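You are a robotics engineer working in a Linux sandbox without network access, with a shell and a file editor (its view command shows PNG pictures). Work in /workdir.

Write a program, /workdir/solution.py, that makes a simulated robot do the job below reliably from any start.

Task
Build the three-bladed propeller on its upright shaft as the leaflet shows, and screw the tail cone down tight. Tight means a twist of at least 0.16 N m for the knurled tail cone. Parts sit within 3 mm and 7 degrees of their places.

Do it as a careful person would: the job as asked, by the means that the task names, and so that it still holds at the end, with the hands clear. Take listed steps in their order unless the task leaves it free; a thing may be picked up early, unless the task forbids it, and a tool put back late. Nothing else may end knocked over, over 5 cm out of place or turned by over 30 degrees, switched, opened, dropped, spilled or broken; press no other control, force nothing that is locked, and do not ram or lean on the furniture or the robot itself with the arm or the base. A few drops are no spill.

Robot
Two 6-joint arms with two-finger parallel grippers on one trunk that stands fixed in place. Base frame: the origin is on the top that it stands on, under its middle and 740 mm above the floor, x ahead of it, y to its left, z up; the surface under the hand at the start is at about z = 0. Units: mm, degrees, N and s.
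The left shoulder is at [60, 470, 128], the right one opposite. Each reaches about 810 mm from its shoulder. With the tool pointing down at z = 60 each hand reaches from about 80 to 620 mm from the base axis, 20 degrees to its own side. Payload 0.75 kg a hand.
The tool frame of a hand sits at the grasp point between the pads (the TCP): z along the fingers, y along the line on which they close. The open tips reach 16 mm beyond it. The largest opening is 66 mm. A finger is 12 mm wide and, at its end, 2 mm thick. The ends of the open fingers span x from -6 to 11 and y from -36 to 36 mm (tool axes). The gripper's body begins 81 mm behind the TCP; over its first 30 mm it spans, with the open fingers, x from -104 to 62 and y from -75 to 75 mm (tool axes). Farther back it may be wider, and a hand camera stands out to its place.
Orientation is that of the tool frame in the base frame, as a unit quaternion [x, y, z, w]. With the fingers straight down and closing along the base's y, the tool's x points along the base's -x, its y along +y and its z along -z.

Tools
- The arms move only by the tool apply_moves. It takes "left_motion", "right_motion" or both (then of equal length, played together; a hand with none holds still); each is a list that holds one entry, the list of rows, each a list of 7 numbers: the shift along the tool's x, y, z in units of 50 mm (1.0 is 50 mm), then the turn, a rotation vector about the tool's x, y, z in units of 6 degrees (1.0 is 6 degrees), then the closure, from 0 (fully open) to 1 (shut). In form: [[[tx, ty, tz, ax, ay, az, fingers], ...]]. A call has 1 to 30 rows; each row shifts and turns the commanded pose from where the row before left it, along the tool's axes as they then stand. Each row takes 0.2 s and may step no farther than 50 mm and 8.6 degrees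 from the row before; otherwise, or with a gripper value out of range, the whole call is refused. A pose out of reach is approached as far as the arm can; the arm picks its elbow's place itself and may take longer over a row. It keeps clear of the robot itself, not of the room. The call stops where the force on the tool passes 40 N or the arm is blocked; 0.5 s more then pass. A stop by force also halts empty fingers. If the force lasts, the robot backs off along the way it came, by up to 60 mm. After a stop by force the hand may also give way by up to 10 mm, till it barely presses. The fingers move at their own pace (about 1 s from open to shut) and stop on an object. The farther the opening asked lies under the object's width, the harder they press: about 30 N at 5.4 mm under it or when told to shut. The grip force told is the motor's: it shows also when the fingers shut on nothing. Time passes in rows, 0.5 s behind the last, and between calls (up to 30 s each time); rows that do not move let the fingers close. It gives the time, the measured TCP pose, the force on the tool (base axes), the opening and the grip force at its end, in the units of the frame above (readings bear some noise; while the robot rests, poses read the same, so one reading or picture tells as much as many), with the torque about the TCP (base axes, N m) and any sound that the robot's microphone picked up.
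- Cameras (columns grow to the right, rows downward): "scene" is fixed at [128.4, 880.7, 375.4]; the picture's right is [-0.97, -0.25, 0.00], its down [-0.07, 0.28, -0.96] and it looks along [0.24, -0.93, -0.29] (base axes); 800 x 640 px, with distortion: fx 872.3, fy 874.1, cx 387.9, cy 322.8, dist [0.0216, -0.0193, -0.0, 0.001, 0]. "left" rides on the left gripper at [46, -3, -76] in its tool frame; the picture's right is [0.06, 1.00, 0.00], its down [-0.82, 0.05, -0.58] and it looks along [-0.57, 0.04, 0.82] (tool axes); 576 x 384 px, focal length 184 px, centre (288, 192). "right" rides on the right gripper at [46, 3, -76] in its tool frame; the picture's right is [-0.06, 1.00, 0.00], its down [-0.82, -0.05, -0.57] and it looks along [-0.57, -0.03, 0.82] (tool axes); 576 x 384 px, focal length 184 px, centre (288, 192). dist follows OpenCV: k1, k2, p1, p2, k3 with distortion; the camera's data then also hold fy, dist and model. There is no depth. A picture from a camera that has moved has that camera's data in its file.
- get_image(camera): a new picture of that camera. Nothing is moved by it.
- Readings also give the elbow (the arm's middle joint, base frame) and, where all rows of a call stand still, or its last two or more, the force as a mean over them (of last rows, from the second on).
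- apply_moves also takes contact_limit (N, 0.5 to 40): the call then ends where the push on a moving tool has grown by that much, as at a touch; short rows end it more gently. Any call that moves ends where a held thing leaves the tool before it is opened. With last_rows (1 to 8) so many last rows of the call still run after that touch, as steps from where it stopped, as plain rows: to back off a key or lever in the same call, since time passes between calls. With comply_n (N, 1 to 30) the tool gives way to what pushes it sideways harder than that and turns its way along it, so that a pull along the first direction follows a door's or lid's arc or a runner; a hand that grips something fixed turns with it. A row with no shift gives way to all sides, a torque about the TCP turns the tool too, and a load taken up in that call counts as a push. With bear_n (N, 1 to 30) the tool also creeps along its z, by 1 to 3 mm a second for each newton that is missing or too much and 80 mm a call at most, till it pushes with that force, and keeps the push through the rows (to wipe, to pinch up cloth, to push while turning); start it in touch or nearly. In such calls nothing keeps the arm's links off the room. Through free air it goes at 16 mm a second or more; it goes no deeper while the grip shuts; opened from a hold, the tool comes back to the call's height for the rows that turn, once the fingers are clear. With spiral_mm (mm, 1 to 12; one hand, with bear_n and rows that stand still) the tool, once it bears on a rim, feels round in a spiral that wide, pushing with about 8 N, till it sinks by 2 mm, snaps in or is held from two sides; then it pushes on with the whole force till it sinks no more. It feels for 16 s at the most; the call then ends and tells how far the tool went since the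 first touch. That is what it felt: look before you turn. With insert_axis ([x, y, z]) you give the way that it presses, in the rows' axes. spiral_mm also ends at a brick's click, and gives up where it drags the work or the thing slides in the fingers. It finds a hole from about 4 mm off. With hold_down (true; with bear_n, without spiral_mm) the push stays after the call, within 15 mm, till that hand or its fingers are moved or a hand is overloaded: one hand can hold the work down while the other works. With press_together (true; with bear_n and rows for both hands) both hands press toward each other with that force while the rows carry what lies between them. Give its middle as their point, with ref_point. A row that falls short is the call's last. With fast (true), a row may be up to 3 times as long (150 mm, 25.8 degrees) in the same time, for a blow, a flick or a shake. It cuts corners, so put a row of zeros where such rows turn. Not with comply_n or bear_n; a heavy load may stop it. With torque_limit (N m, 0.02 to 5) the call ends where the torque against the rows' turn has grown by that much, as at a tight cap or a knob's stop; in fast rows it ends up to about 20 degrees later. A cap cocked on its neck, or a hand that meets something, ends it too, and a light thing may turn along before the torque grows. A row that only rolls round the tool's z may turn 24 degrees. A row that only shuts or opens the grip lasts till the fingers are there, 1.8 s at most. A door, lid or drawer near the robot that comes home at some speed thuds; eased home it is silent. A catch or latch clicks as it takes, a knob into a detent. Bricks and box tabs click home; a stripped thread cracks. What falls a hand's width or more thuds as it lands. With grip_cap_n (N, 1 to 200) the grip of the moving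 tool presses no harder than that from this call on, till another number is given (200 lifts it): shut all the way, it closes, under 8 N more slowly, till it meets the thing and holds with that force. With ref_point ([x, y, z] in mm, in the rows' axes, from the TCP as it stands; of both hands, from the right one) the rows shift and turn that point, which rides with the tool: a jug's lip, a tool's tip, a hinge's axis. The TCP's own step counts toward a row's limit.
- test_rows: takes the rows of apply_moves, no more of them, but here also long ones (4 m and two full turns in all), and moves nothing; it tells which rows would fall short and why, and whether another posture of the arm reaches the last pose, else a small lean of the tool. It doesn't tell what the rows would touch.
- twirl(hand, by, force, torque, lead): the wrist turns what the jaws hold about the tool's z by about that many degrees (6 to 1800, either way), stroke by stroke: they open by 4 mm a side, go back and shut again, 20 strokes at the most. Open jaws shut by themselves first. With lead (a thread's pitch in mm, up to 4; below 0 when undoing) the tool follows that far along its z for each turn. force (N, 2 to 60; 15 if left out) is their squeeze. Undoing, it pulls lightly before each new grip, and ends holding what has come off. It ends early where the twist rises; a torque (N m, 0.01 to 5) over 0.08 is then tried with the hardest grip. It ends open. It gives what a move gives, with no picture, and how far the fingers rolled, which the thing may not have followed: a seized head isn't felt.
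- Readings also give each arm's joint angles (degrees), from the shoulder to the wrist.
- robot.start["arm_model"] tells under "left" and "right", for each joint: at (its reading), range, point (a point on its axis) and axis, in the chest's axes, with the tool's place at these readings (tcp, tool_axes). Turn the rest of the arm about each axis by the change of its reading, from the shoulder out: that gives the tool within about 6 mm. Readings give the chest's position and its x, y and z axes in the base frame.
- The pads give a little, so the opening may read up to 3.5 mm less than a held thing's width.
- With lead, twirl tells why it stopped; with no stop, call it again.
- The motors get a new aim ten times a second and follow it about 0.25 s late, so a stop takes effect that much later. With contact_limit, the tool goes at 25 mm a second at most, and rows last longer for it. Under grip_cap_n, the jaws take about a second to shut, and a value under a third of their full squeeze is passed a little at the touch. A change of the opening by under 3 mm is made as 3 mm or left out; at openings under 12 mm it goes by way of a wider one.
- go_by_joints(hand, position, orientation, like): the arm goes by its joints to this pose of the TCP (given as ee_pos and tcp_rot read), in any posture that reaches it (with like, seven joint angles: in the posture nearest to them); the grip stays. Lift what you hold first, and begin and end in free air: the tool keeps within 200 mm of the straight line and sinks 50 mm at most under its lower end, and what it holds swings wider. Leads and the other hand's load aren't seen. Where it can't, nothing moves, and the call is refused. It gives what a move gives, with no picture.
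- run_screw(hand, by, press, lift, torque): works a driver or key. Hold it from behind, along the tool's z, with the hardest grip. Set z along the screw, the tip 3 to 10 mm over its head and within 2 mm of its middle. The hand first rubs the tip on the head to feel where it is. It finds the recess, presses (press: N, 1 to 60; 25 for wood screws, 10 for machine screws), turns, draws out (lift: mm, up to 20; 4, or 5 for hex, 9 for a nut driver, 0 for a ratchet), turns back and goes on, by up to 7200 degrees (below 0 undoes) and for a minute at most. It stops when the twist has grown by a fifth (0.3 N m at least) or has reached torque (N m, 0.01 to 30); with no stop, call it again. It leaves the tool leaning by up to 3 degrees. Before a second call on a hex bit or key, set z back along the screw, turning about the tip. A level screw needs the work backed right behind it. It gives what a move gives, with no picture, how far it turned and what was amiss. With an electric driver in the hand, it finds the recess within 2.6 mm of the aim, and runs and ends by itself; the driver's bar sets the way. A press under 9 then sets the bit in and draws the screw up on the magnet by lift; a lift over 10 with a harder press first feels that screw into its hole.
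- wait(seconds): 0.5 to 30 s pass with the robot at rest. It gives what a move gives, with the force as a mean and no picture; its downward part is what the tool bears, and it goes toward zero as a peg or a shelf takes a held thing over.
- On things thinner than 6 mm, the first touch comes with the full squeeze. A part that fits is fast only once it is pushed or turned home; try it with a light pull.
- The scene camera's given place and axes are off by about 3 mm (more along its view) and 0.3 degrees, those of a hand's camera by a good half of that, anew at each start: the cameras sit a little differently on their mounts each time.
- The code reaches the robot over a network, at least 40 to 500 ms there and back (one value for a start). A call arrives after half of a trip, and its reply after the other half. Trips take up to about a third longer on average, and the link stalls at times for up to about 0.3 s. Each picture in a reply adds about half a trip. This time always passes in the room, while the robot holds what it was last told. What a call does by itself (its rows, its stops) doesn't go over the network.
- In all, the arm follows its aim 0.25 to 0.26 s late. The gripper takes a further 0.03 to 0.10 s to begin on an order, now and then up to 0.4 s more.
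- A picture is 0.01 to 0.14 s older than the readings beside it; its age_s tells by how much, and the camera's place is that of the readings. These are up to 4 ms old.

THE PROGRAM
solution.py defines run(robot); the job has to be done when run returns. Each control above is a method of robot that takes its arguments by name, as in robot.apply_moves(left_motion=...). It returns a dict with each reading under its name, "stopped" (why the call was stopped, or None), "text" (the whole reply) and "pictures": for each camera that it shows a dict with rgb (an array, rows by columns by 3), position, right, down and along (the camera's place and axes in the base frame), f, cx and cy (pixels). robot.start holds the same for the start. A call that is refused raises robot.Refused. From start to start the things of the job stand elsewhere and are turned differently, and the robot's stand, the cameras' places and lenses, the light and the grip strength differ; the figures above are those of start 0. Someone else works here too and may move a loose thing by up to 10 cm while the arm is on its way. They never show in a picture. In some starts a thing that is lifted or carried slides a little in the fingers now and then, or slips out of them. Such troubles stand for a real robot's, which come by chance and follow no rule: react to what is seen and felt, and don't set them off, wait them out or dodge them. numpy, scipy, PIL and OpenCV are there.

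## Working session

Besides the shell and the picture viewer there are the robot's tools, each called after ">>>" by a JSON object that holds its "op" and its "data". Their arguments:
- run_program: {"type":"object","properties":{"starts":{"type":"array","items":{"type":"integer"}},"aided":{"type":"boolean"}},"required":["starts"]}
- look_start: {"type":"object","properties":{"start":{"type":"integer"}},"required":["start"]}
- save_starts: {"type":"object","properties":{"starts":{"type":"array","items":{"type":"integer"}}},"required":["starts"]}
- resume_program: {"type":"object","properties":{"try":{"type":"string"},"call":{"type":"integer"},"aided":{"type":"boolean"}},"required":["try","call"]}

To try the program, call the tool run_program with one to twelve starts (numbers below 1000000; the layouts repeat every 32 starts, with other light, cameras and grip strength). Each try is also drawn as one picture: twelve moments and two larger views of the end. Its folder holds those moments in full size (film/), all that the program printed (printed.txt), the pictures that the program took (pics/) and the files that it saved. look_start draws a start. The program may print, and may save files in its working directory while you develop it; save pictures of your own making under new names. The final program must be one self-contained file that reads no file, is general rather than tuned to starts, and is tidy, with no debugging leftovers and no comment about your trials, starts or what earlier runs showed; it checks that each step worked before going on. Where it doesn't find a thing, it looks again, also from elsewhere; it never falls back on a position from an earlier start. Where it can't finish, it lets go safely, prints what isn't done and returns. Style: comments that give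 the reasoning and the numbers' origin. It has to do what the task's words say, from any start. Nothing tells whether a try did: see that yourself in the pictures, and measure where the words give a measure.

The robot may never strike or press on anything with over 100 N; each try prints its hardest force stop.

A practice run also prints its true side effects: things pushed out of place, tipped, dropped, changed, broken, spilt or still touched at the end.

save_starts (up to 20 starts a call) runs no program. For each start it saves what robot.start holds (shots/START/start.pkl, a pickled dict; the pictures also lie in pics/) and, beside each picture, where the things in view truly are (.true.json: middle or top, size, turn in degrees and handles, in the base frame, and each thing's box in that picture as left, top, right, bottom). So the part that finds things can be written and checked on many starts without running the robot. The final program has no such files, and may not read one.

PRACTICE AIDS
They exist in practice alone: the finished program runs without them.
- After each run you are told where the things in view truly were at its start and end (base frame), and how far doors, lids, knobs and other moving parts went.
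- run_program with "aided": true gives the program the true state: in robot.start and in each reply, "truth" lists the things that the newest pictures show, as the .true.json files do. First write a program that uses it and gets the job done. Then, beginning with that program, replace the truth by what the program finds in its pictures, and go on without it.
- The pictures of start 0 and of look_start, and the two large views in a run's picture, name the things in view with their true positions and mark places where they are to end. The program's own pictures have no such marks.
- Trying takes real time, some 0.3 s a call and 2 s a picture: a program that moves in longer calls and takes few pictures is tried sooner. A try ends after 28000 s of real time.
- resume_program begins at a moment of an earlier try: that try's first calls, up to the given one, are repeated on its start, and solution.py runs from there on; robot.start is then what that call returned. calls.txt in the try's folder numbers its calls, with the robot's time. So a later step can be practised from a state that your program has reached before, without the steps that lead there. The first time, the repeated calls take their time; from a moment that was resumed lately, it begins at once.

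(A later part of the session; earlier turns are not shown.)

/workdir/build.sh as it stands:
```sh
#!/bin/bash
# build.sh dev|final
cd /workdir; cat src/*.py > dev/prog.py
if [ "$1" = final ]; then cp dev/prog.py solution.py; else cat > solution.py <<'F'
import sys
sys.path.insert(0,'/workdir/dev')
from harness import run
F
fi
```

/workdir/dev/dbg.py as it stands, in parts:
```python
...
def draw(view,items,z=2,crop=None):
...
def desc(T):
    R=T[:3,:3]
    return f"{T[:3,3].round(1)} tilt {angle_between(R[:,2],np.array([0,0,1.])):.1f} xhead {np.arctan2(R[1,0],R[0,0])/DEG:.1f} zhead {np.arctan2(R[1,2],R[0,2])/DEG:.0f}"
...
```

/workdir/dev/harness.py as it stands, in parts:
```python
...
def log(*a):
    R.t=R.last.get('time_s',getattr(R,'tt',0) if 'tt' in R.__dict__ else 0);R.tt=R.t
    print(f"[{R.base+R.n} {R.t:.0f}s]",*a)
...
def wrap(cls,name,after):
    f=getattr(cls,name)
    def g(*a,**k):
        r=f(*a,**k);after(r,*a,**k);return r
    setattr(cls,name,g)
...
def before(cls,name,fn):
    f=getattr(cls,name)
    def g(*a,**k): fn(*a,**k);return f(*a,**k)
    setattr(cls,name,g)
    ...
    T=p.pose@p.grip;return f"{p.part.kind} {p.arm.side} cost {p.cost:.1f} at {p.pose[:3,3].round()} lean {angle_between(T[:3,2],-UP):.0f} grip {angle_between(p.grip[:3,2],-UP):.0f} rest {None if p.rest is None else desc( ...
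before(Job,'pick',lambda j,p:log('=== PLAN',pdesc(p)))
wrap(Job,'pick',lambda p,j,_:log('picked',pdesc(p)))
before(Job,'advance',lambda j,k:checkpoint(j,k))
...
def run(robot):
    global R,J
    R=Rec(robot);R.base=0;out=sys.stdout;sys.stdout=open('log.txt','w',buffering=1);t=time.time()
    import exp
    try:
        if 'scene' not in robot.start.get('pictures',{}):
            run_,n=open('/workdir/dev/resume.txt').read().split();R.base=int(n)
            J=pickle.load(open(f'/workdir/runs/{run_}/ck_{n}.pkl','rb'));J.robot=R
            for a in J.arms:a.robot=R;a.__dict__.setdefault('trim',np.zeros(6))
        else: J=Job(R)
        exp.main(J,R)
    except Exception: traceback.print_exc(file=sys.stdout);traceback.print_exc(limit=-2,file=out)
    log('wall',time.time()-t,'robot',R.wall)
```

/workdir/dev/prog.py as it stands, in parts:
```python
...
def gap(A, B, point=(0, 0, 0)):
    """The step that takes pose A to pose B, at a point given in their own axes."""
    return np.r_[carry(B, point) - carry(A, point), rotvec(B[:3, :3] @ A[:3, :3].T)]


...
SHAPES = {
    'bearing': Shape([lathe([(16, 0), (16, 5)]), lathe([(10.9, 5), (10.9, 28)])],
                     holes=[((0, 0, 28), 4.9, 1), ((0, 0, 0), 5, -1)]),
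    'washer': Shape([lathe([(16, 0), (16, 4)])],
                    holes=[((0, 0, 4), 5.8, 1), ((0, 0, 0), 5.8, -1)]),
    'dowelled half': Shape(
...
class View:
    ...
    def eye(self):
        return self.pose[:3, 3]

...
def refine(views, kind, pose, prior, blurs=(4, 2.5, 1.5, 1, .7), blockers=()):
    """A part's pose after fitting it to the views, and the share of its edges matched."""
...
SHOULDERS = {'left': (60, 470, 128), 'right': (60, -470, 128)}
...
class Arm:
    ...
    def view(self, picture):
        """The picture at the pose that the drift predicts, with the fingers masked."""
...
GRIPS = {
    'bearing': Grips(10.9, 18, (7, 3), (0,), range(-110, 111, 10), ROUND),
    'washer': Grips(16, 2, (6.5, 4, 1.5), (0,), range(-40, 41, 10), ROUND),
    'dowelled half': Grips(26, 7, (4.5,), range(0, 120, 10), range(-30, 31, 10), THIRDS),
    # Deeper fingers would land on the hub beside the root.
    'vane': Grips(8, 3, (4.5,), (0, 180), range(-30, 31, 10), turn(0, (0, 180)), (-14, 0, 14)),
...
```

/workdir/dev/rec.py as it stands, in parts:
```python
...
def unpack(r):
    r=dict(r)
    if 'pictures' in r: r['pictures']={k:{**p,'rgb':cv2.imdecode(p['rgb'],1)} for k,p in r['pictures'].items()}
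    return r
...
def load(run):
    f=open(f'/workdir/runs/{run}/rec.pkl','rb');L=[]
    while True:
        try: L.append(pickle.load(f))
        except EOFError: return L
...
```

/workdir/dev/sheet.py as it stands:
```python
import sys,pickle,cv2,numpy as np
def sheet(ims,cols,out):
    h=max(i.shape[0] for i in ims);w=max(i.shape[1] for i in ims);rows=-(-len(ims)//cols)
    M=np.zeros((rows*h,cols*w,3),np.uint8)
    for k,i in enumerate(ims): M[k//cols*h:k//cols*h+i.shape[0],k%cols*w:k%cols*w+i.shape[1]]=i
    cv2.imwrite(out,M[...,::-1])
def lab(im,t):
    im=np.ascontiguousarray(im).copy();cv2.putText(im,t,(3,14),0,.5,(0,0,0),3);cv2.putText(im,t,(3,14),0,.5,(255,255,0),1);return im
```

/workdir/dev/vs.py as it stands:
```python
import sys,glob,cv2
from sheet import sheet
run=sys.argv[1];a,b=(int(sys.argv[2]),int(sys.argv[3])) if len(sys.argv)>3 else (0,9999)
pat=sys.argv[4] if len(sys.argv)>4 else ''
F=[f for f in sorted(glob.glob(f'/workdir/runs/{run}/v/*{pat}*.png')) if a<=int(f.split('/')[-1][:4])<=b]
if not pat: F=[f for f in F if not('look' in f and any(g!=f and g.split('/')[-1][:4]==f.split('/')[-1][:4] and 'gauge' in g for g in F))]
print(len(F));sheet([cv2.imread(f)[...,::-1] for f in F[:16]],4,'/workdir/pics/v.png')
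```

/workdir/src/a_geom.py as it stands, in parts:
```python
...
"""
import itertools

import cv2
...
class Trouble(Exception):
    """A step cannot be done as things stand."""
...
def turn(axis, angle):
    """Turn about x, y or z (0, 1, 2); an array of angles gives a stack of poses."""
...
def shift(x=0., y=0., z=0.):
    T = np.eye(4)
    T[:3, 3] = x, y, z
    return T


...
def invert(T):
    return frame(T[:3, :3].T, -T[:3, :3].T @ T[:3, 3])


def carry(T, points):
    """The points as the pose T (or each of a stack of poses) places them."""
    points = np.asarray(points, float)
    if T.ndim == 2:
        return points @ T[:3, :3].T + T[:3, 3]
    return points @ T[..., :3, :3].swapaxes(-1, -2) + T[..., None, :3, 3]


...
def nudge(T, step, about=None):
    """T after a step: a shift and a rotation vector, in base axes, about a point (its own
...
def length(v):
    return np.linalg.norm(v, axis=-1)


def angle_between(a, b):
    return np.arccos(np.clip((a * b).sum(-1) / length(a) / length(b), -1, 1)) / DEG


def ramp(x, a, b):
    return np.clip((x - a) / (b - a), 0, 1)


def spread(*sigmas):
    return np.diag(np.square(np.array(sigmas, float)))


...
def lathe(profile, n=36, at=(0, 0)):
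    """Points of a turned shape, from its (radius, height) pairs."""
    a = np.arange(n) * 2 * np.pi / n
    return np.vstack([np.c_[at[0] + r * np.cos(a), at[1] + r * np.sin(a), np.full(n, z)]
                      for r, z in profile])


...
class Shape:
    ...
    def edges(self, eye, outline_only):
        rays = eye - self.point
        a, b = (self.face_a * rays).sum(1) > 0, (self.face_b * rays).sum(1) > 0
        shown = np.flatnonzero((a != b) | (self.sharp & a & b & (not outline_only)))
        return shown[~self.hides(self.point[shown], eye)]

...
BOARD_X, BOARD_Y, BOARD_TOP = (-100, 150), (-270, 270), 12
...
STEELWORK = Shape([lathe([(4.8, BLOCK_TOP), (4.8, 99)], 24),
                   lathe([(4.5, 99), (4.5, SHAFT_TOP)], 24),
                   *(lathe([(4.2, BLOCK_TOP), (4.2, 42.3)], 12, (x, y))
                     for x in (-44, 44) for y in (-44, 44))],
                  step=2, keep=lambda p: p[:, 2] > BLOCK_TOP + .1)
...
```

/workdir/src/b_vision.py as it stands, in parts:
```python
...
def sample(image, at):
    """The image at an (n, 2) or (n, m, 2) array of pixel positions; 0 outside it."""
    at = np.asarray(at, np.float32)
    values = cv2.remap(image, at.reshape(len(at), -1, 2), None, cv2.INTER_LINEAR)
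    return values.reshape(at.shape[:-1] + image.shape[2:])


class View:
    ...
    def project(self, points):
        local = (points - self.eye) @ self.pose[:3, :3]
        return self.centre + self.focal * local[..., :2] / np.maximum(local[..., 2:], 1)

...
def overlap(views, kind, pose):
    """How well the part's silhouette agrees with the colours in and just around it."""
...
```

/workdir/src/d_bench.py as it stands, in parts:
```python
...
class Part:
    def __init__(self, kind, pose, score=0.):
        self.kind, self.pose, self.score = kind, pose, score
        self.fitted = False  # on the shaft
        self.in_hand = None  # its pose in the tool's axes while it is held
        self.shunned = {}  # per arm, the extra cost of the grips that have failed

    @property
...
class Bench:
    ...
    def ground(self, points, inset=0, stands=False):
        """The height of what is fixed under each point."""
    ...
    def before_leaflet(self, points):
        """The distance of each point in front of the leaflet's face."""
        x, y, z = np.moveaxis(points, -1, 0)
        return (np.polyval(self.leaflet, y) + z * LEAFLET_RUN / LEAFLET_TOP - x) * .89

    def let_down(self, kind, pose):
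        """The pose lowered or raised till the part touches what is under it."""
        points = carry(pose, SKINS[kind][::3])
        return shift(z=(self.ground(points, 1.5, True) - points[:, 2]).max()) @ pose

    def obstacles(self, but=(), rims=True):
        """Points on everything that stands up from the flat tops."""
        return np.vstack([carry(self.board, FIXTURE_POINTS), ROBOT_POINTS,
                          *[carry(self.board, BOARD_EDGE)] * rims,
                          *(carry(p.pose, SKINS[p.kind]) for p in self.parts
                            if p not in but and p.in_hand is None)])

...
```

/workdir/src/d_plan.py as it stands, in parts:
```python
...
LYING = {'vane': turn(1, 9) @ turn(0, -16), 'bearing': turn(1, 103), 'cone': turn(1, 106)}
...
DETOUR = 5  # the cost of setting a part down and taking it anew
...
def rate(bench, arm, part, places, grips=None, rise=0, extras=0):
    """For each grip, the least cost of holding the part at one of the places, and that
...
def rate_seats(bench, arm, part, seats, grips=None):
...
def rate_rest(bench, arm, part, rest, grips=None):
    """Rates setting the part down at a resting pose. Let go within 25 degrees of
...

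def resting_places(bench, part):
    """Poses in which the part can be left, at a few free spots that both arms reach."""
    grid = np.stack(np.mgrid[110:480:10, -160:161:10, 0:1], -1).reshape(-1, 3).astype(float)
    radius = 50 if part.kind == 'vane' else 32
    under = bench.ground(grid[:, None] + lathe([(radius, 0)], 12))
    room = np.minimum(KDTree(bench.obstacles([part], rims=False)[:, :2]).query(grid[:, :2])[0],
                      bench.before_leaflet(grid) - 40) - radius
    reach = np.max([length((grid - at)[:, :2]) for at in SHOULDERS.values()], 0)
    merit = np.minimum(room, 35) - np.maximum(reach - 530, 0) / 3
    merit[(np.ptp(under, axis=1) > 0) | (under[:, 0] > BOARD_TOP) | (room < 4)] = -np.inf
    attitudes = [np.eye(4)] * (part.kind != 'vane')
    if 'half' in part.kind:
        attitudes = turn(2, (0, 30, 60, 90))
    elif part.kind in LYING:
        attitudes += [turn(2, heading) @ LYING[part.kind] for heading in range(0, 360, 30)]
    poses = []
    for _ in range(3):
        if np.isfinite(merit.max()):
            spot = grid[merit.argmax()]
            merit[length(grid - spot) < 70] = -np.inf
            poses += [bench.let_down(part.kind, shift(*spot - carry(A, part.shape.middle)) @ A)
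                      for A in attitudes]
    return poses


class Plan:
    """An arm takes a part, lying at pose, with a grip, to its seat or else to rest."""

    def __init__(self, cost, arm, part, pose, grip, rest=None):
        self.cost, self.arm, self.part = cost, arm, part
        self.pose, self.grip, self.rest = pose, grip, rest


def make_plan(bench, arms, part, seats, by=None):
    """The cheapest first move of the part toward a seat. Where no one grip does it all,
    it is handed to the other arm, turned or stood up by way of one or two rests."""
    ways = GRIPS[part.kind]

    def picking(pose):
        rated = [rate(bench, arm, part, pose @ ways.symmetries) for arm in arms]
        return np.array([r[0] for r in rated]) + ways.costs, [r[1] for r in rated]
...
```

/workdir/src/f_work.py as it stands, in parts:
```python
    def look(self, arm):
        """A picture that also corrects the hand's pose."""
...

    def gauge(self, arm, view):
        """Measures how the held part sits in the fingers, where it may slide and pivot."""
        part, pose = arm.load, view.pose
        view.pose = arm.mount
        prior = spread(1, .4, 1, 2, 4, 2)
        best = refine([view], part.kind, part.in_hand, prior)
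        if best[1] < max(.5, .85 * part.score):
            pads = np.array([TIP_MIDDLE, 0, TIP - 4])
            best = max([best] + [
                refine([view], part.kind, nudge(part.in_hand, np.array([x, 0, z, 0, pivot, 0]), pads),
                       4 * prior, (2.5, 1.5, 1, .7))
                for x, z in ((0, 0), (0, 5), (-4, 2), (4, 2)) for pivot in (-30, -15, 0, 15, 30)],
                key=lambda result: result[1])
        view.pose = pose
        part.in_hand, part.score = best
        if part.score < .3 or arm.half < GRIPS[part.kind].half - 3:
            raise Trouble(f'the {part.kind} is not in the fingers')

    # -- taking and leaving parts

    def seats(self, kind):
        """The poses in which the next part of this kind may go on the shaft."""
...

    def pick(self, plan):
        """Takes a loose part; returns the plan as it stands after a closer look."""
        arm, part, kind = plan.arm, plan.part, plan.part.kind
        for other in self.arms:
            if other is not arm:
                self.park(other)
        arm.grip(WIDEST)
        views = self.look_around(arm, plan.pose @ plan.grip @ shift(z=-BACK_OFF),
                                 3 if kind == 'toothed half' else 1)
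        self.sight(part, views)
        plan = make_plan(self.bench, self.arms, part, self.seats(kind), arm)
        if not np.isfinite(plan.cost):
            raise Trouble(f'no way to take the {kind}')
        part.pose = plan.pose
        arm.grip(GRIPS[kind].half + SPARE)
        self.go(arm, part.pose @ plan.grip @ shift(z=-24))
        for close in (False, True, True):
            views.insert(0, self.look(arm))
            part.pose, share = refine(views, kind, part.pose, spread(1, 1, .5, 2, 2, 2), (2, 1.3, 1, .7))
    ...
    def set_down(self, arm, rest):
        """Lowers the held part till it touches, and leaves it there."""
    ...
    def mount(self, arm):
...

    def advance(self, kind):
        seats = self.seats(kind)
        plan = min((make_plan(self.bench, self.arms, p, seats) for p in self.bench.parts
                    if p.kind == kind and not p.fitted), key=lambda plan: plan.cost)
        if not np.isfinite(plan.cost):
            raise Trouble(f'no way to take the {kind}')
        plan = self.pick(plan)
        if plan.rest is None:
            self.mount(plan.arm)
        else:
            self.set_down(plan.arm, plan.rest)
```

>>> {"op": "resume_program", "data": {"try": "013_start3", "call": 360}}

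```text
start 3: the program ran to its end; ended at 618 s after 14 calls; force stops 0; side effects: lp cone is still touched; picture: runs/015_start3/film.png
truly, at the start (base frame, mm): flanged stern bearing middle [326.0, -78.0, 26.0], turned -89.0 degrees; red thrust washer middle [270.0, 230.0, 22.0], turned -90.0 degrees; dowelled hub half middle [360.0, 155.0, 29.0], turned -90.0 degrees; propeller vane middle [207.0, -173.0, 13.0], turned 167.0 degrees; propeller vane middle [308.0, -195.0, 18.0], turned 115.0 degrees; propeller vane middle [473.0, -35.0, 13.0], turned 29.0 degrees; toothed hub half middle [432.0, 214.0, 22.0], turned 178.0 degrees; knurled tail cone middle [434.0, 87.0, 26.0], turned -134.0 degrees; blue shaft block middle [320.0, 25.0, 64.0], turned -90.0 degrees; propeller board middle [345.0, 25.0, 18.0], turned -90.0 degrees; propeller leaflet middle [629.0, 37.0, 133.0], turned -91.0 degrees; yellow duster middle [328.0, 506.0, 13.0], its own corners [[216.0, 430.0, 1.0], [433.0, 436.0, 1.0], [429.0, 591.0, 1.0], [228.0, 590.0, 1.0]], 40% lying open
truly, at the end (base frame, mm): propeller vane middle [286.0, 56.0, 84.0], turned 138.0 degrees; propeller vane middle [365.0, 38.0, 84.0], turned 18.0 degrees; propeller vane middle [310.0, -21.0, 84.0], turned -102.0 degrees; toothed hub half middle [321.0, 24.0, 92.0], turned -102.0 degrees; knurled tail cone middle [436.0, 89.0, 38.0], turned -123.0 degrees; propeller board middle [345.0, 25.0, 18.0], turned -90.0 degrees; blue shaft block middle [320.0, 25.0, 64.0], turned -90.0 degrees; propeller leaflet middle [629.0, 37.0, 133.0], turned -91.0 degrees; yellow duster middle [328.0, 506.0, 13.0], its own corners [[216.0, 430.0, 1.0], [433.0, 436.0, 1.0], [429.0, 591.0, 1.0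], [228.0, 590.0, 1.0]], 40% lying open
Traceback (most recent call last):
  File "/workdir/dev/prog.py", line 1551, in advance
    self.set_down(plan.arm, plan.rest)
    ~~~~~~~~~~~~~^^^^^^^^^^^^^^^^^^^^^
  File "/workdir/dev/prog.py", line 1459, in set_down
    raise Trouble(f'no way to set the {part.kind} down')
prog.Trouble: no way to set the cone down
```

```bash
cd /workdir && grep -v -E "^  |Traceback" runs/015_start3/log.txt; cd dev; python vs.py 015_start3
```

```text
[360 587s] CHECKPOINT 360 cone
[360 587s] === PLAN cone left cost 17.1 at [453. 105.  32.] lean 3 grip 100 rest [104.2 -59.1  19.7] tilt 106.0 xhead -150.0 zhead 30
[364 587s] sight cone 0.78 [456.3  98.1  31.8] tilt 106.1 xhead 9.7 zhead -169
[372 615s] grip left 0 -> 15.25 33.2
[374 615s] gauge 0.47 [-8.5 -0.5  6.9] [0. 0. 0.]
[374 615s] picked cone left cost 17.2 at [456.  98.  32.] lean 4 grip 110 rest [110.9 -65.8  19.7] tilt 106.0 xhead -120.0 zhead 60
prog.Trouble: no way to set the cone down
[374 615s] wall 38.30824685096741 robot 32.22824048995972
7
```

View /workdir/pics/v.png

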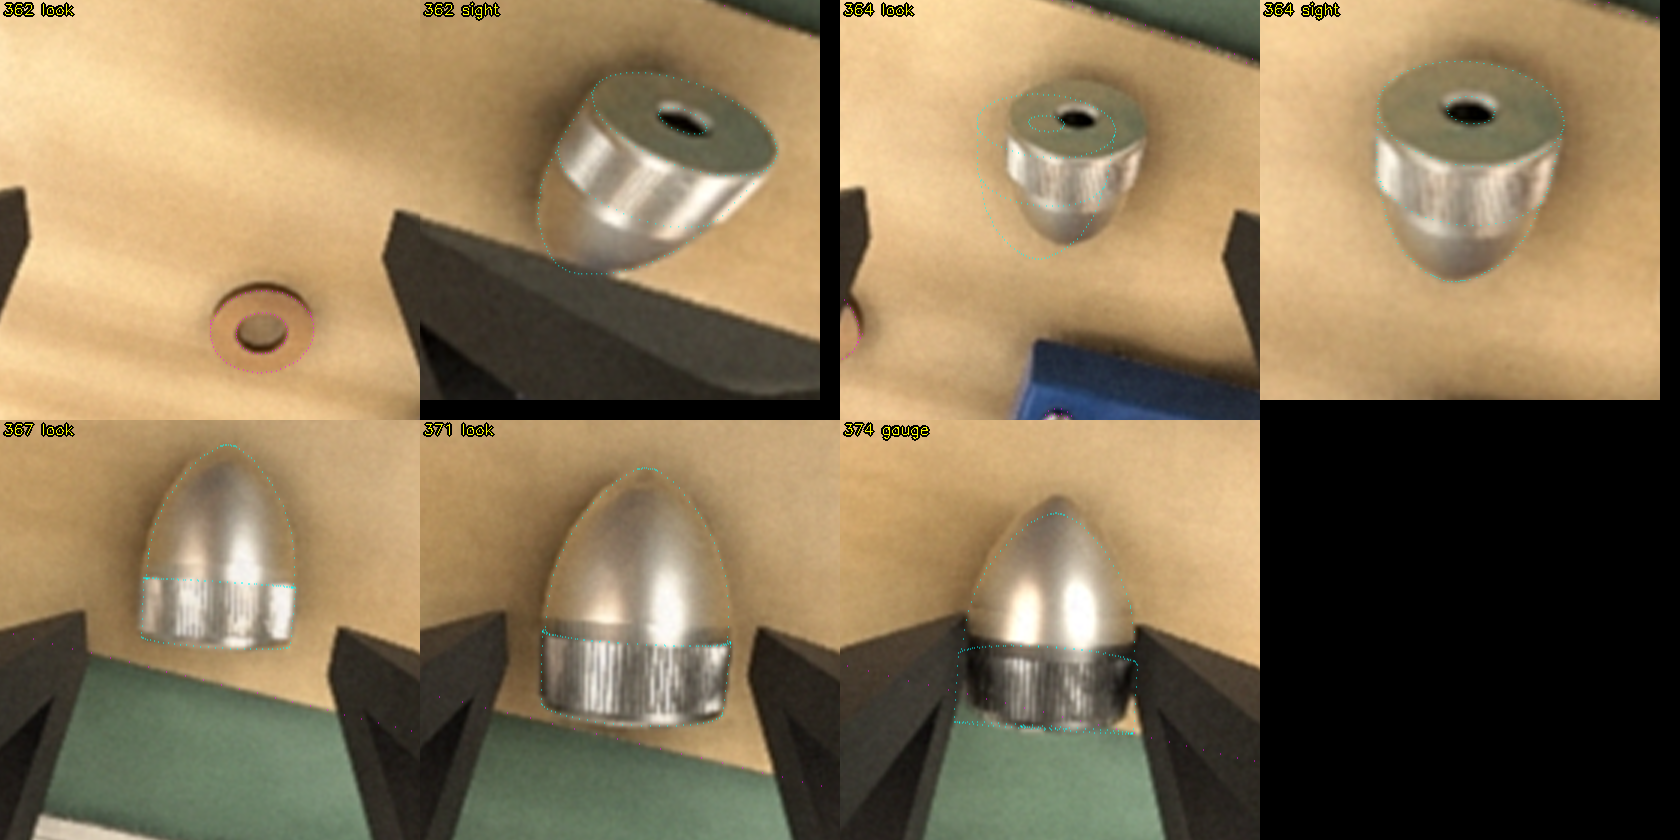

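```bash
cd /workdir/dev && export OMP_NUM_THREADS=1 OPENBLAS_NUM_THREADS=1 && cat > t24.py <<'E'
from dbg import *
from rec import *
j=pickle.load(open('/workdir/runs/013_start3/ck_360.pkl','rb'))
L=load('015_start3');arm=j.arms[0];arm.half=15.25
r=unpack(L[-1][2]);v=arm.view(r['pictures']['left']);v.pose=arm.mount
G=GRIPS['cone'];T0=invert(G.poses[22]);T0=turn(2,180)@T0 if 0 else T0
ims=[]
for g in (0,22):
    T0=invert(G.poses[g]);print(desc(T0))
    T,s=refine([v],'cone',T0,spread(1,.4,1,2,4,2));print(s,desc(T))
    ims+=[draw(v,[(SHAPES['cone'],X,(255,0,0))],5,(np.array([3,0,12.]),55)) for X in (T0,T)]
    T,s=refine([v],'cone',T0,spread(1,.4,1,2,4,2),(2,1.3,1,.7));print(s,desc(T))
sheet(ims,2,'/workdir/pics/v.png')
E
python t24.py
```

```text
[11.5  0.   7.1] tilt 70.0 xhead 0.0 zhead 180
0.13816571629908814 [13.   0.5  9. ] tilt 74.0 xhead -0.1 zhead -179
0.13818651343789073 [13.   0.4  9. ] tilt 74.1 xhead -0.1 zhead -179
[-4.5  0.   7.1] tilt 70.0 xhead 0.0 zhead 0
0.333402206297591 [-3.9 -0.   6.4] tilt 69.4 xhead -0.0 zhead -0
0.3333308597045612 [-3.9 -0.   6.5] tilt 69.5 xhead -0.0 zhead -0
```

View /workdir/pics/v.png

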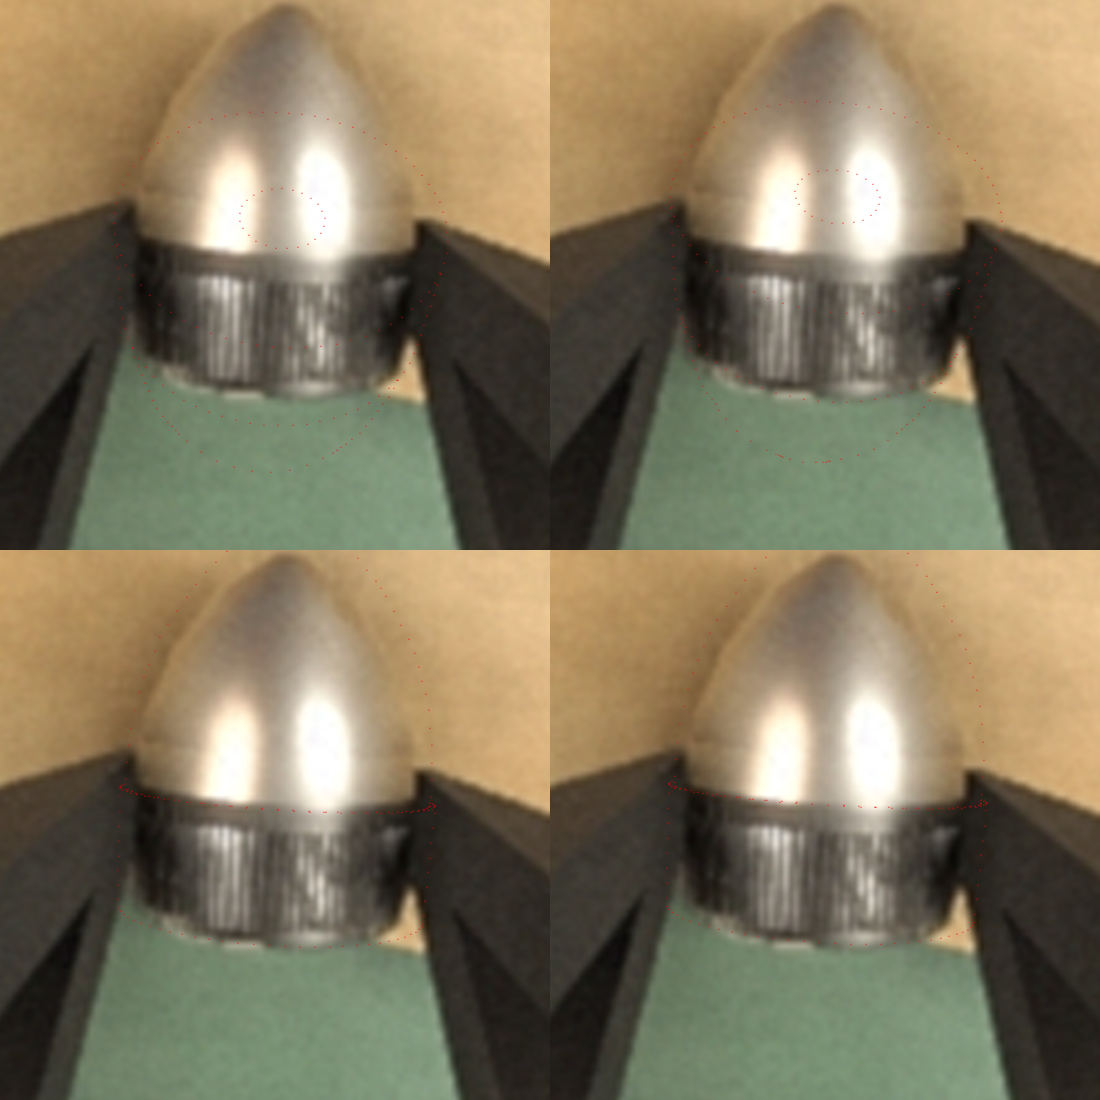

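```bash
cd /workdir && export OMP_NUM_THREADS=1 OPENBLAS_NUM_THREADS=1 && cat >> src/b_vision.py <<'E'
def find_in_hand(view, kind, pose, grip_point, blockers=()):
    """The pose of a pinched part, and the share of its edges matched, in tool axes.

    Between the pads it can slide along x and z and pivot about y. All of that is tried
    against the picture's grain; a new pose has to match clearly better than the old one.
    """
    shape, grain = SHAPES[kind], view.grain()
    pads = carry(pose, grip_point)
    slides = np.stack(np.mgrid[-8:8.1:.8, :1, -4:12.1:1.], -1).reshape(-1, 3)
    guesses = []
    for pivot in range(-60, 61, 6):
        turned = nudge(pose, np.array([0, 0, 0, 0, pivot, 0.]), pads)
        index = shape.edges(carry(invert(turned), view.eye), False)
        points = carry(turned, shape.point[index])
        along = view.project(points + shape.tangent[index] @ turned[:3, :3].T) - view.project(points)
        twice = 2 * np.arctan2(along[:, 1], along[:, 0])
        weight = shape.weight[index] * length(along)
        found = sample(grain, view.project(points + slides[:, None]))
        scores = (found * np.c_[np.cos(twice), np.sin(twice)]).sum(-1) @ weight / weight.sum()
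        guesses.append((scores.max(), shift(*slides[scores.argmax()]) @ turned))
    results = []
    for guess in [pose] + [guess for _, guess in sorted(guesses, key=lambda g: -g[0])[:6]]:
        guess, share = refine([view], kind, guess, spread(1, .4, 1, 2, 4, 2), (2.5, 1.5, 1, .7), blockers)
        step = gap(pose, guess, grip_point)
        moved = ramp(length(step[:3]) / 6 + length(step[3:]) / 20, .3, 1.3)
        results.append((share + .3 * overlap([view], kind, guess) - .06 * moved, guess, share))
    return max(results, key=lambda result: result[0])[1:]


E
./build.sh dev; cd dev; cat > t24.py <<'E'
from dbg import *
from rec import *
j=pickle.load(open('/workdir/runs/013_start3/ck_360.pkl','rb'))
L=load('015_start3');arm=j.arms[0];arm.half=15.25
for l in L[-5:]: print(l[0],l[2].get('left_ee_pos'))
r=unpack(L[-1][2]);v=arm.view(r['pictures']['left']);v.pose=arm.mount
G=GRIPS['cone'];T0=invert(G.poses[22])
t=time.time();T,s=find_in_hand(v,'cone',T0,G.point);print(time.time()-t,s,desc(T),gap(T0,T,G.point))
T1,s=find_in_hand(v,'cone',T,G.point);print(s,desc(T1))
sheet([draw(v,[(SHAPES['cone'],X,(255,0,0))],5,(np.array([3,0,12.]),60)) for X in (T,T1)],2,'/workdir/pics/v.png')
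E
python t24.py
```

```text
apply_moves [449.2, 87.9, 37.5]
get_image None
apply_moves [448.9, 88.2, 37.3]
apply_moves [447.1, 89.9, 56.9]
get_image None
0.11140179634094238 0.4657855301080397 [-8.3 -0.5  6.4] tilt 55.0 xhead 0.0 zhead 1 [ -4.82  -0.34   1.23  -0.37 -14.96   0.75]
0.4688504098780339 [-8.4 -0.7  6.6] tilt 55.1 xhead 0.1 zhead 2
```

View /workdir/pics/v.png

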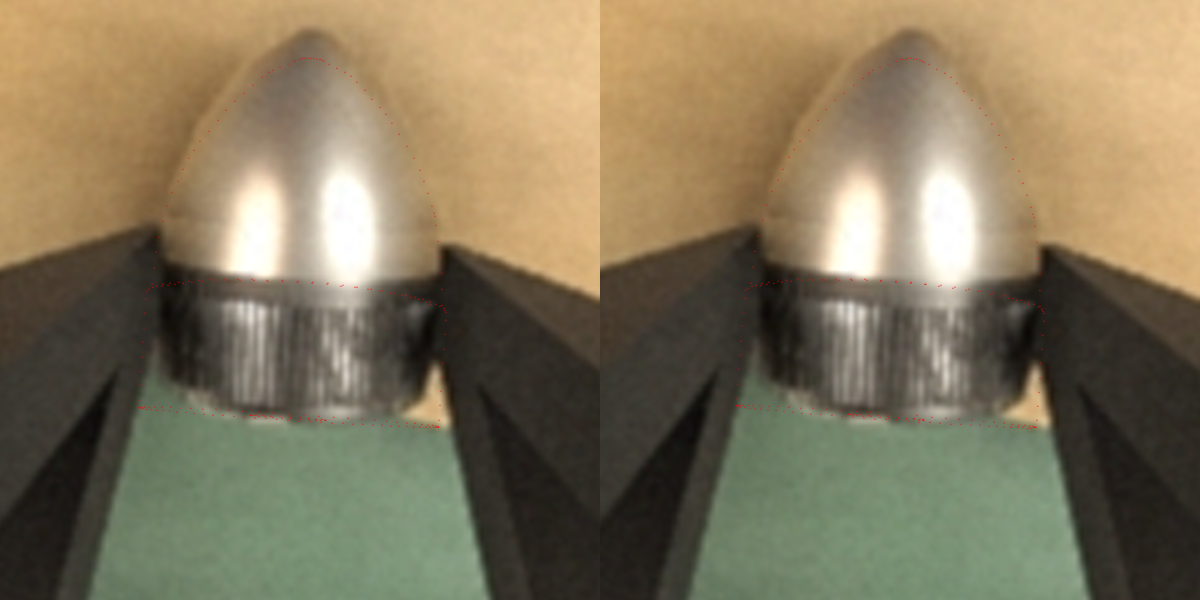

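```bash
cd /workdir/dev && export OMP_NUM_THREADS=1 OPENBLAS_NUM_THREADS=1 && cat >> t24.py <<'E'
R=[]
for x in (-6,-3,0,3):
  for z in (0,3,6,9,12):
    for p in (-40,-25,-10,5,20):
        T=nudge(T0,np.array([x,0,z,0,p,0.]),carry(T0,G.point));T,s=refine([v],'cone',T,spread(2,.4,2,2,8,2),(2.5,1.5,1,.7,.7));R.append((s,T))
R.sort(key=lambda r:-r[0]);S=[]
for s,T in R:
    if all(length(gap(T,U)/[1,1,1,3,3,3])>2 for _,U in S): S.append((s,T))
for s,T in S[:6]: print(s,overlap([v],'cone',T),gap(T0,T,G.point))
sheet([draw(v,[(SHAPES['cone'],X,(255,0,0))],4,(np.array([3,0,12.]),55)) for _,X in S[:6]],3,'/workdir/pics/v.png')
E
python t24.py | tail -6
```

```text
0.47049724743457016 0.5938897172750616 [ -4.92  -0.35   1.45  -0.42 -14.85   0.81]
0.4225888820881913 0.5298822492124227 [-5.25 -0.14  9.24 -0.19 -4.92  0.4 ]
0.38518084743768766 0.5620844526011838 [-5.71  0.01 10.5  -0.1   5.89  0.35]
0.3842725685348003 0.6104933138613787 [ -7.03  -0.45   8.16  -1.14 -11.89   2.04]
0.38004506079365696 0.5383052271216335 [-3.19 -0.43  1.88 -1.03 -8.38  1.96]
0.37774169722745854 0.6002866774647576 [-7.69 -0.15 10.84 -0.75 -9.81  1.42]
```

View /workdir/pics/v.png

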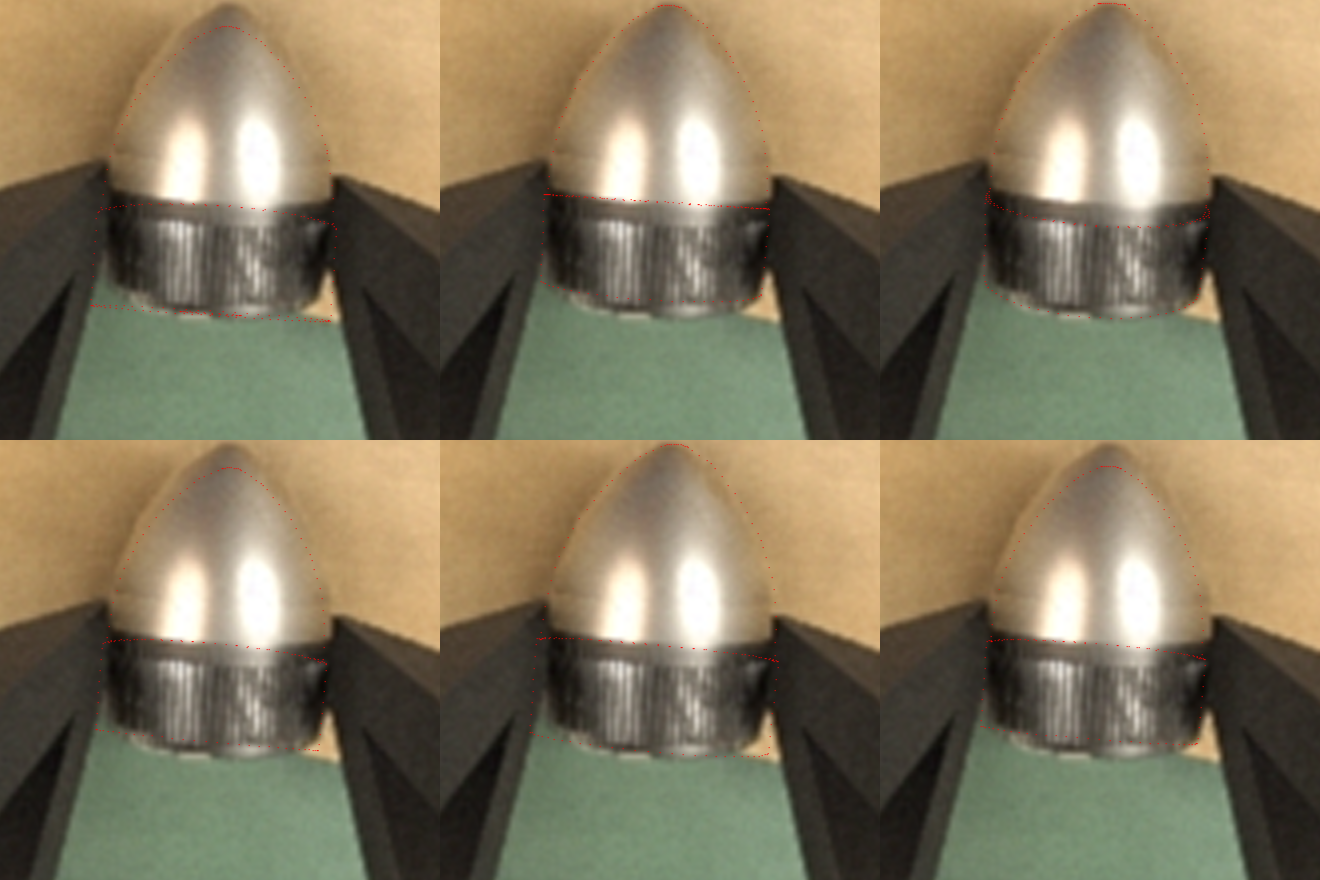

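```bash
cd /workdir && export OMP_NUM_THREADS=1 OPENBLAS_NUM_THREADS=1 && python - <<'E'
p='src/d_plan.py';s=open(p).read()
a=s.index('def resting_places')
s=s[:a]+'''def resting_places(bench, part):
    """Poses in which the part can be left: at two free spots that both arms reach, and
    at one that is handy for each arm."""
    grid = np.stack(np.mgrid[110:480:10, -300:301:10, 0:1], -1).reshape(-1, 3).astype(float)
    radius = 50 if part.kind == 'vane' else 32
    under = bench.ground(grid[:, None] + lathe([(radius, 0)], 12))
    room = np.minimum(KDTree(bench.obstacles([part], rims=False)[:, :2]).query(grid[:, :2])[0],
                      bench.before_leaflet(grid) - 60) - radius
    room[(np.ptp(under, axis=1) > 0) | (under[:, 0] > BOARD_TOP) | (room < 4)
         | (abs(grid[:, 1] - bench.board[1, 3]) > BOARD_Y[1])] = -np.inf
    reaches = [length((grid - at)[:, :2]) for at in SHOULDERS.values()]
    shared = np.maximum(np.max(reaches, 0) - 520, 0)
    attitudes = [np.eye(4)] * (part.kind != 'vane')
    if 'half' in part.kind:
        attitudes = turn(2, (0, 30, 60, 90))
    elif part.kind in LYING:
        attitudes += [turn(2, heading) @ LYING[part.kind] for heading in range(0, 360, 30)]
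    poses = []
    for stretch in (shared, shared, *(abs(reach - 430) for reach in reaches)):
        worth = np.minimum(room, 35) - stretch / 3
        if np.isfinite(worth.max()):
            spot = grid[worth.argmax()]
            room[length(grid - spot) < 60] = -np.inf
            poses += [bench.let_down(part.kind, shift(*spot - carry(A, part.shape.middle)) @ A)
                      for A in attitudes]
    return poses


class Plan:
    """An arm takes a part, lying at pose, with a grip."""

    def __init__(self, cost, arm, part, pose, grip):
        self.cost, self.arm, self.part, self.pose, self.grip = cost, arm, part, pose, grip


class Planner:
    """Finds the cheapest way of a part to a seat. Where no one grip does it all, the part
    is handed to the other arm, turned or stood up by way of one or two rests."""

    def __init__(self, bench, arms, part, seats):
        self.bench, self.arms, self.part, self.seats = bench, arms, part, seats
        self.ways = GRIPS[part.kind]
        self.seating = np.array([rate_seats(bench, arm, part, seats)[0] for arm in arms])

    def picking(self, pose):
        """Per arm and grip: the cost of picking the part up, and its pose as gripped."""
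        costs, poses = zip(*(rate(self.bench, arm, self.part, pose @ self.ways.symmetries)
                             for arm in self.arms))
        return np.array(costs) + self.ways.costs, poses

    @functools.cached_property
    def detours(self):
        """The rests, the cost from each on, and per rest, arm and grip the cost by way of it."""
        rests = resting_places(self.bench, self.part)
        if not rests:
            raise Trouble(f'there is no room to set the {self.part.kind} down')
        picks = np.array([self.picking(rest)[0] for rest in rests])
        puts = DETOUR + np.array([[rate_rest(self.bench, arm, self.part, rest)[0]
                                   for arm in self.arms] for rest in rests])
        onward = (picks + self.seating).min((1, 2))
        onward = np.minimum(onward, (picks + (puts + onward[:, None, None]).min(0)).min((1, 2)))
        return rests, onward, puts + onward[:, None, None]

    def pick(self, arms):
        """The best way for one of these arms to take the part from where it lies."""
        first, poses = self.picking(self.part.pose)
        first[[arm not in arms for arm in self.arms]] = np.inf
        for arm, grip, cost in self.part.mishaps:  # a grip like one that failed costs more
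            first[self.arms.index(arm)] += cost * np.exp(
                -(angle_between(self.ways.poses[:, :3, 2], grip[:3, 2]) / 15) ** 2)
        totals = first + self.seating
        if totals.min() > DETOUR + 2 and np.isfinite(first.min()):
            totals = np.minimum(totals, first + self.detours[2].min(0))
        which, grip = np.unravel_index(totals.argmin(), totals.shape)
        return Plan(totals.min(), self.arms[which], self.part, poses[which][grip],
                    self.ways.poses[grip])

    def rest(self, arm, needs_rest=False):
        """Where the arm should leave the part that it holds; None if it can seat it."""
        grip = invert(self.part.in_hand)[None]
        seating = rate_seats(self.bench, arm, self.part, self.seats, grip)[0][0]
        if seating < DETOUR + 4 and not needs_rest:
            return None
        rests, onward, _ = self.detours
        costs = DETOUR + np.minimum(onward, 100) + [
            rate_rest(self.bench, arm, self.part, rest, grip)[0][0] for rest in rests]
        if seating <= costs.min() + 3 and np.isfinite(seating) and not needs_rest:
            return None
        if not np.isfinite(costs.min()):
            raise Trouble(f'no way to set the {self.part.kind} down')
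        return rests[costs.argmin()]


'''
open(p,'w').write(s)
p='src/a_geom.py';s=open(p).read()
s=s.replace('import itertools\n','import functools\nimport itertools\n');open(p,'w').write(s)
p='src/d_bench.py';s=open(p).read()
s=s.replace("        self.shunned = {}  # per arm, the extra cost of the grips that have failed\n","        self.mishaps = []  # the arm, grip and extra cost of each try that failed\n");open(p,'w').write(s)
p='src/f_work.py';s=open(p).read()
a=s.index('    def gauge(');b=s.index('    # -- taking and leaving')
s=s[:a]+'''    def gauge(self, arm, view):
        """Measures how the held part sits in the fingers, where it may slide and pivot."""
        part, pose = arm.load, view.pose
        to_tool = arm.mount @ invert(pose)
        blockers = [(STEELWORK, to_tool @ self.bench.board)]
        view.pose = arm.mount
        part.in_hand, part.score = find_in_hand(view, part.kind, part.in_hand,
                                                GRIPS[part.kind].point, blockers)
        view.pose = pose
        if arm.half < GRIPS[part.kind].half - 3:
            raise Trouble(f'the {part.kind} is not in the fingers')

'''+s[b:]
s=s.replace('''    def pick(self, plan):
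        """Takes a loose part; returns the plan as it stands after a closer look."""''','''    def pick(self, planner, plan):
        """Takes a loose part, in the way that is best after a closer look."""''')
s=s.replace("plan = make_plan(self.bench, self.arms, part, self.seats(kind), arm)","plan = planner.pick([arm])")
a=s.index('    def advance(')
s=s[:a]+'''    def advance(self, kind):
        planners = [Planner(self.bench, self.arms, part, self.seats(kind))
                    for part in self.bench.parts if part.kind == kind and not part.fitted]
        plan, planner = min(((p.pick(self.arms), p) for p in planners), key=lambda p: p[0].cost)
        if not np.isfinite(plan.cost):
            raise Trouble(f'no way to take the {kind}')
        self.pick(planner, plan)
        rest = planner.rest(plan.arm)
        if rest is None:
            self.mount(plan.arm)
        else:
            self.set_down(plan.arm, rest)


'''
open(p,'w').write(s)
p='dev/harness.py';s=open(p).read()
s=s.replace(""" rest {None if p.rest is None else desc(p.rest)}\"""",'"')
s=s.replace("before(Job,'pick',lambda j,p:","before(Job,'set_down',lambda j,a,r:log('set_down',desc(r)))\nbefore(Job,'pick',lambda j,_,p:").replace("wrap(Job,'pick',lambda p,j,_:","wrap(Job,'pick',lambda p,j,*_:")
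s=s.replace("            for a in J.arms:a.robot=R;","            for p in J.bench.parts:p.__dict__.setdefault('mishaps',[])\n            for a in J.arms:a.robot=R;")
open(p,'w').write(s)
E
./build.sh dev
```

```text
(no output)
```

>>> {"op": "resume_program", "data": {"try": "013_start3", "call": 360}}

```text
start 3: the program ran to its end; ended at 724 s after 64 calls; force stops 0; side effects: none; picture: runs/016_start3/film.png
truly, at the start (base frame, mm): flanged stern bearing middle [326.0, -78.0, 26.0], turned -89.0 degrees; red thrust washer middle [270.0, 230.0, 22.0], turned -90.0 degrees; dowelled hub half middle [360.0, 155.0, 29.0], turned -90.0 degrees; propeller vane middle [207.0, -173.0, 13.0], turned 167.0 degrees; propeller vane middle [308.0, -195.0, 18.0], turned 115.0 degrees; propeller vane middle [473.0, -35.0, 13.0], turned 29.0 degrees; toothed hub half middle [432.0, 214.0, 22.0], turned 178.0 degrees; knurled tail cone middle [434.0, 87.0, 26.0], turned -134.0 degrees; blue shaft block middle [320.0, 25.0, 64.0], turned -90.0 degrees; propeller board middle [345.0, 25.0, 18.0], turned -90.0 degrees; propeller leaflet middle [629.0, 37.0, 133.0], turned -91.0 degrees; yellow duster middle [328.0, 506.0, 13.0], its own corners [[216.0, 430.0, 1.0], [433.0, 436.0, 1.0], [429.0, 591.0, 1.0], [228.0, 590.0, 1.0]], 40% lying open
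truly, at the end (base frame, mm): flanged stern bearing middle [321.0, 25.0, 52.0], turned 70.0 degrees; dowelled hub half middle [320.0, 24.0, 81.0], turned 137.0 degrees; propeller vane middle [286.0, 56.0, 84.0], turned 138.0 degrees; propeller vane middle [365.0, 38.0, 84.0], turned 18.0 degrees; propeller vane middle [310.0, -21.0, 84.0], turned -102.0 degrees; toothed hub half middle [321.0, 24.0, 92.0], turned -102.0 degrees; knurled tail cone middle [186.0, -67.0, 19.0], turned 113.0 degrees; blue shaft block middle [320.0, 25.0, 64.0], turned -90.0 degrees; propeller board middle [345.0, 25.0, 18.0], turned -90.0 degrees; propeller leaflet middle [629.0, 37.0, 133.0], turned -91.0 degrees
Traceback (most recent call last):
  File "/workdir/dev/harness.py", line 25, in g
    r=f(*a,**k);after(r,*a,**k);return r
  File "/workdir/dev/prog.py", line 1438, in sight
    raise Trouble(f'the {kind} is not where it was')
prog.Trouble: the cone is not where it was
```

```bash
cd /workdir && grep -v -E "^  |Traceback" runs/016_start3/log.txt; cd dev; python vs.py 016_start3 374 999
```

```text
[360 587s] CHECKPOINT 360 cone
[360 587s] === PLAN cone left cost 16.6 at [453. 105.  32.] lean 3 grip 100
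[364 587s] sight cone 0.77 [456.7  97.9  30.8] tilt 106.2 xhead 21.1 zhead -168
[374 618s] grip left 0 -> 15.4 33.6
[376 618s] gauge 0.64 [ 9.5 -0.   8. ] [0. 0. 0.]
[376 618s] picked cone left cost 16.9 at [457.  98.  31.] lean 5 grip 110
[376 618s] set_down [205.8  50.9  19.7] tilt 106.0 xhead -30.0 zhead 150
[378 618s] gauge 0.70 [ 9.4 -0.   7.5] [0.  1.9 0.1]
[384 637s] CHECKPOINT 384 cone
[384 637s] === PLAN cone right cost 11.8 at [206.  50.  20.] lean 37 grip 70
[388 637s] look right True play [-0.    0.47  0.01 -0.03  0.03 -0.03]
[390 637s] sight cone 0.79 [208.6  52.   19.5] tilt 106.8 xhead -33.0 zhead 152
[402 678s] settle False [-0.4  0.8 -0.3  1.4  0.3  0.4]
[408 687s] grip right 0 -> 15.4 32.6
[410 687s] gauge 0.57 [11.7  0.1 10.7] [0. 0. 0.]
[410 687s] picked cone right cost 11.8 at [209.  52.  20.] lean 38 grip 70
[410 687s] set_down [190. -60.   0.] tilt 0.0 xhead 0.0 zhead 0
[413 687s] look right True play [-0.49  0.13  0.44  0.07  0.   -0.02]
[413 687s] gauge 0.55 [11.8  0.1 10.7] [ 0.  -0.9 -0. ]
[419 709s] CHECKPOINT 419 cone
[419 709s] === PLAN cone left cost 0.8 at [195. -66.   0.] lean 0 grip 0
prog.Trouble: the cone is not where it was
[424 709s] wall 176.35498642921448 robot 160.20407485961914
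13
```

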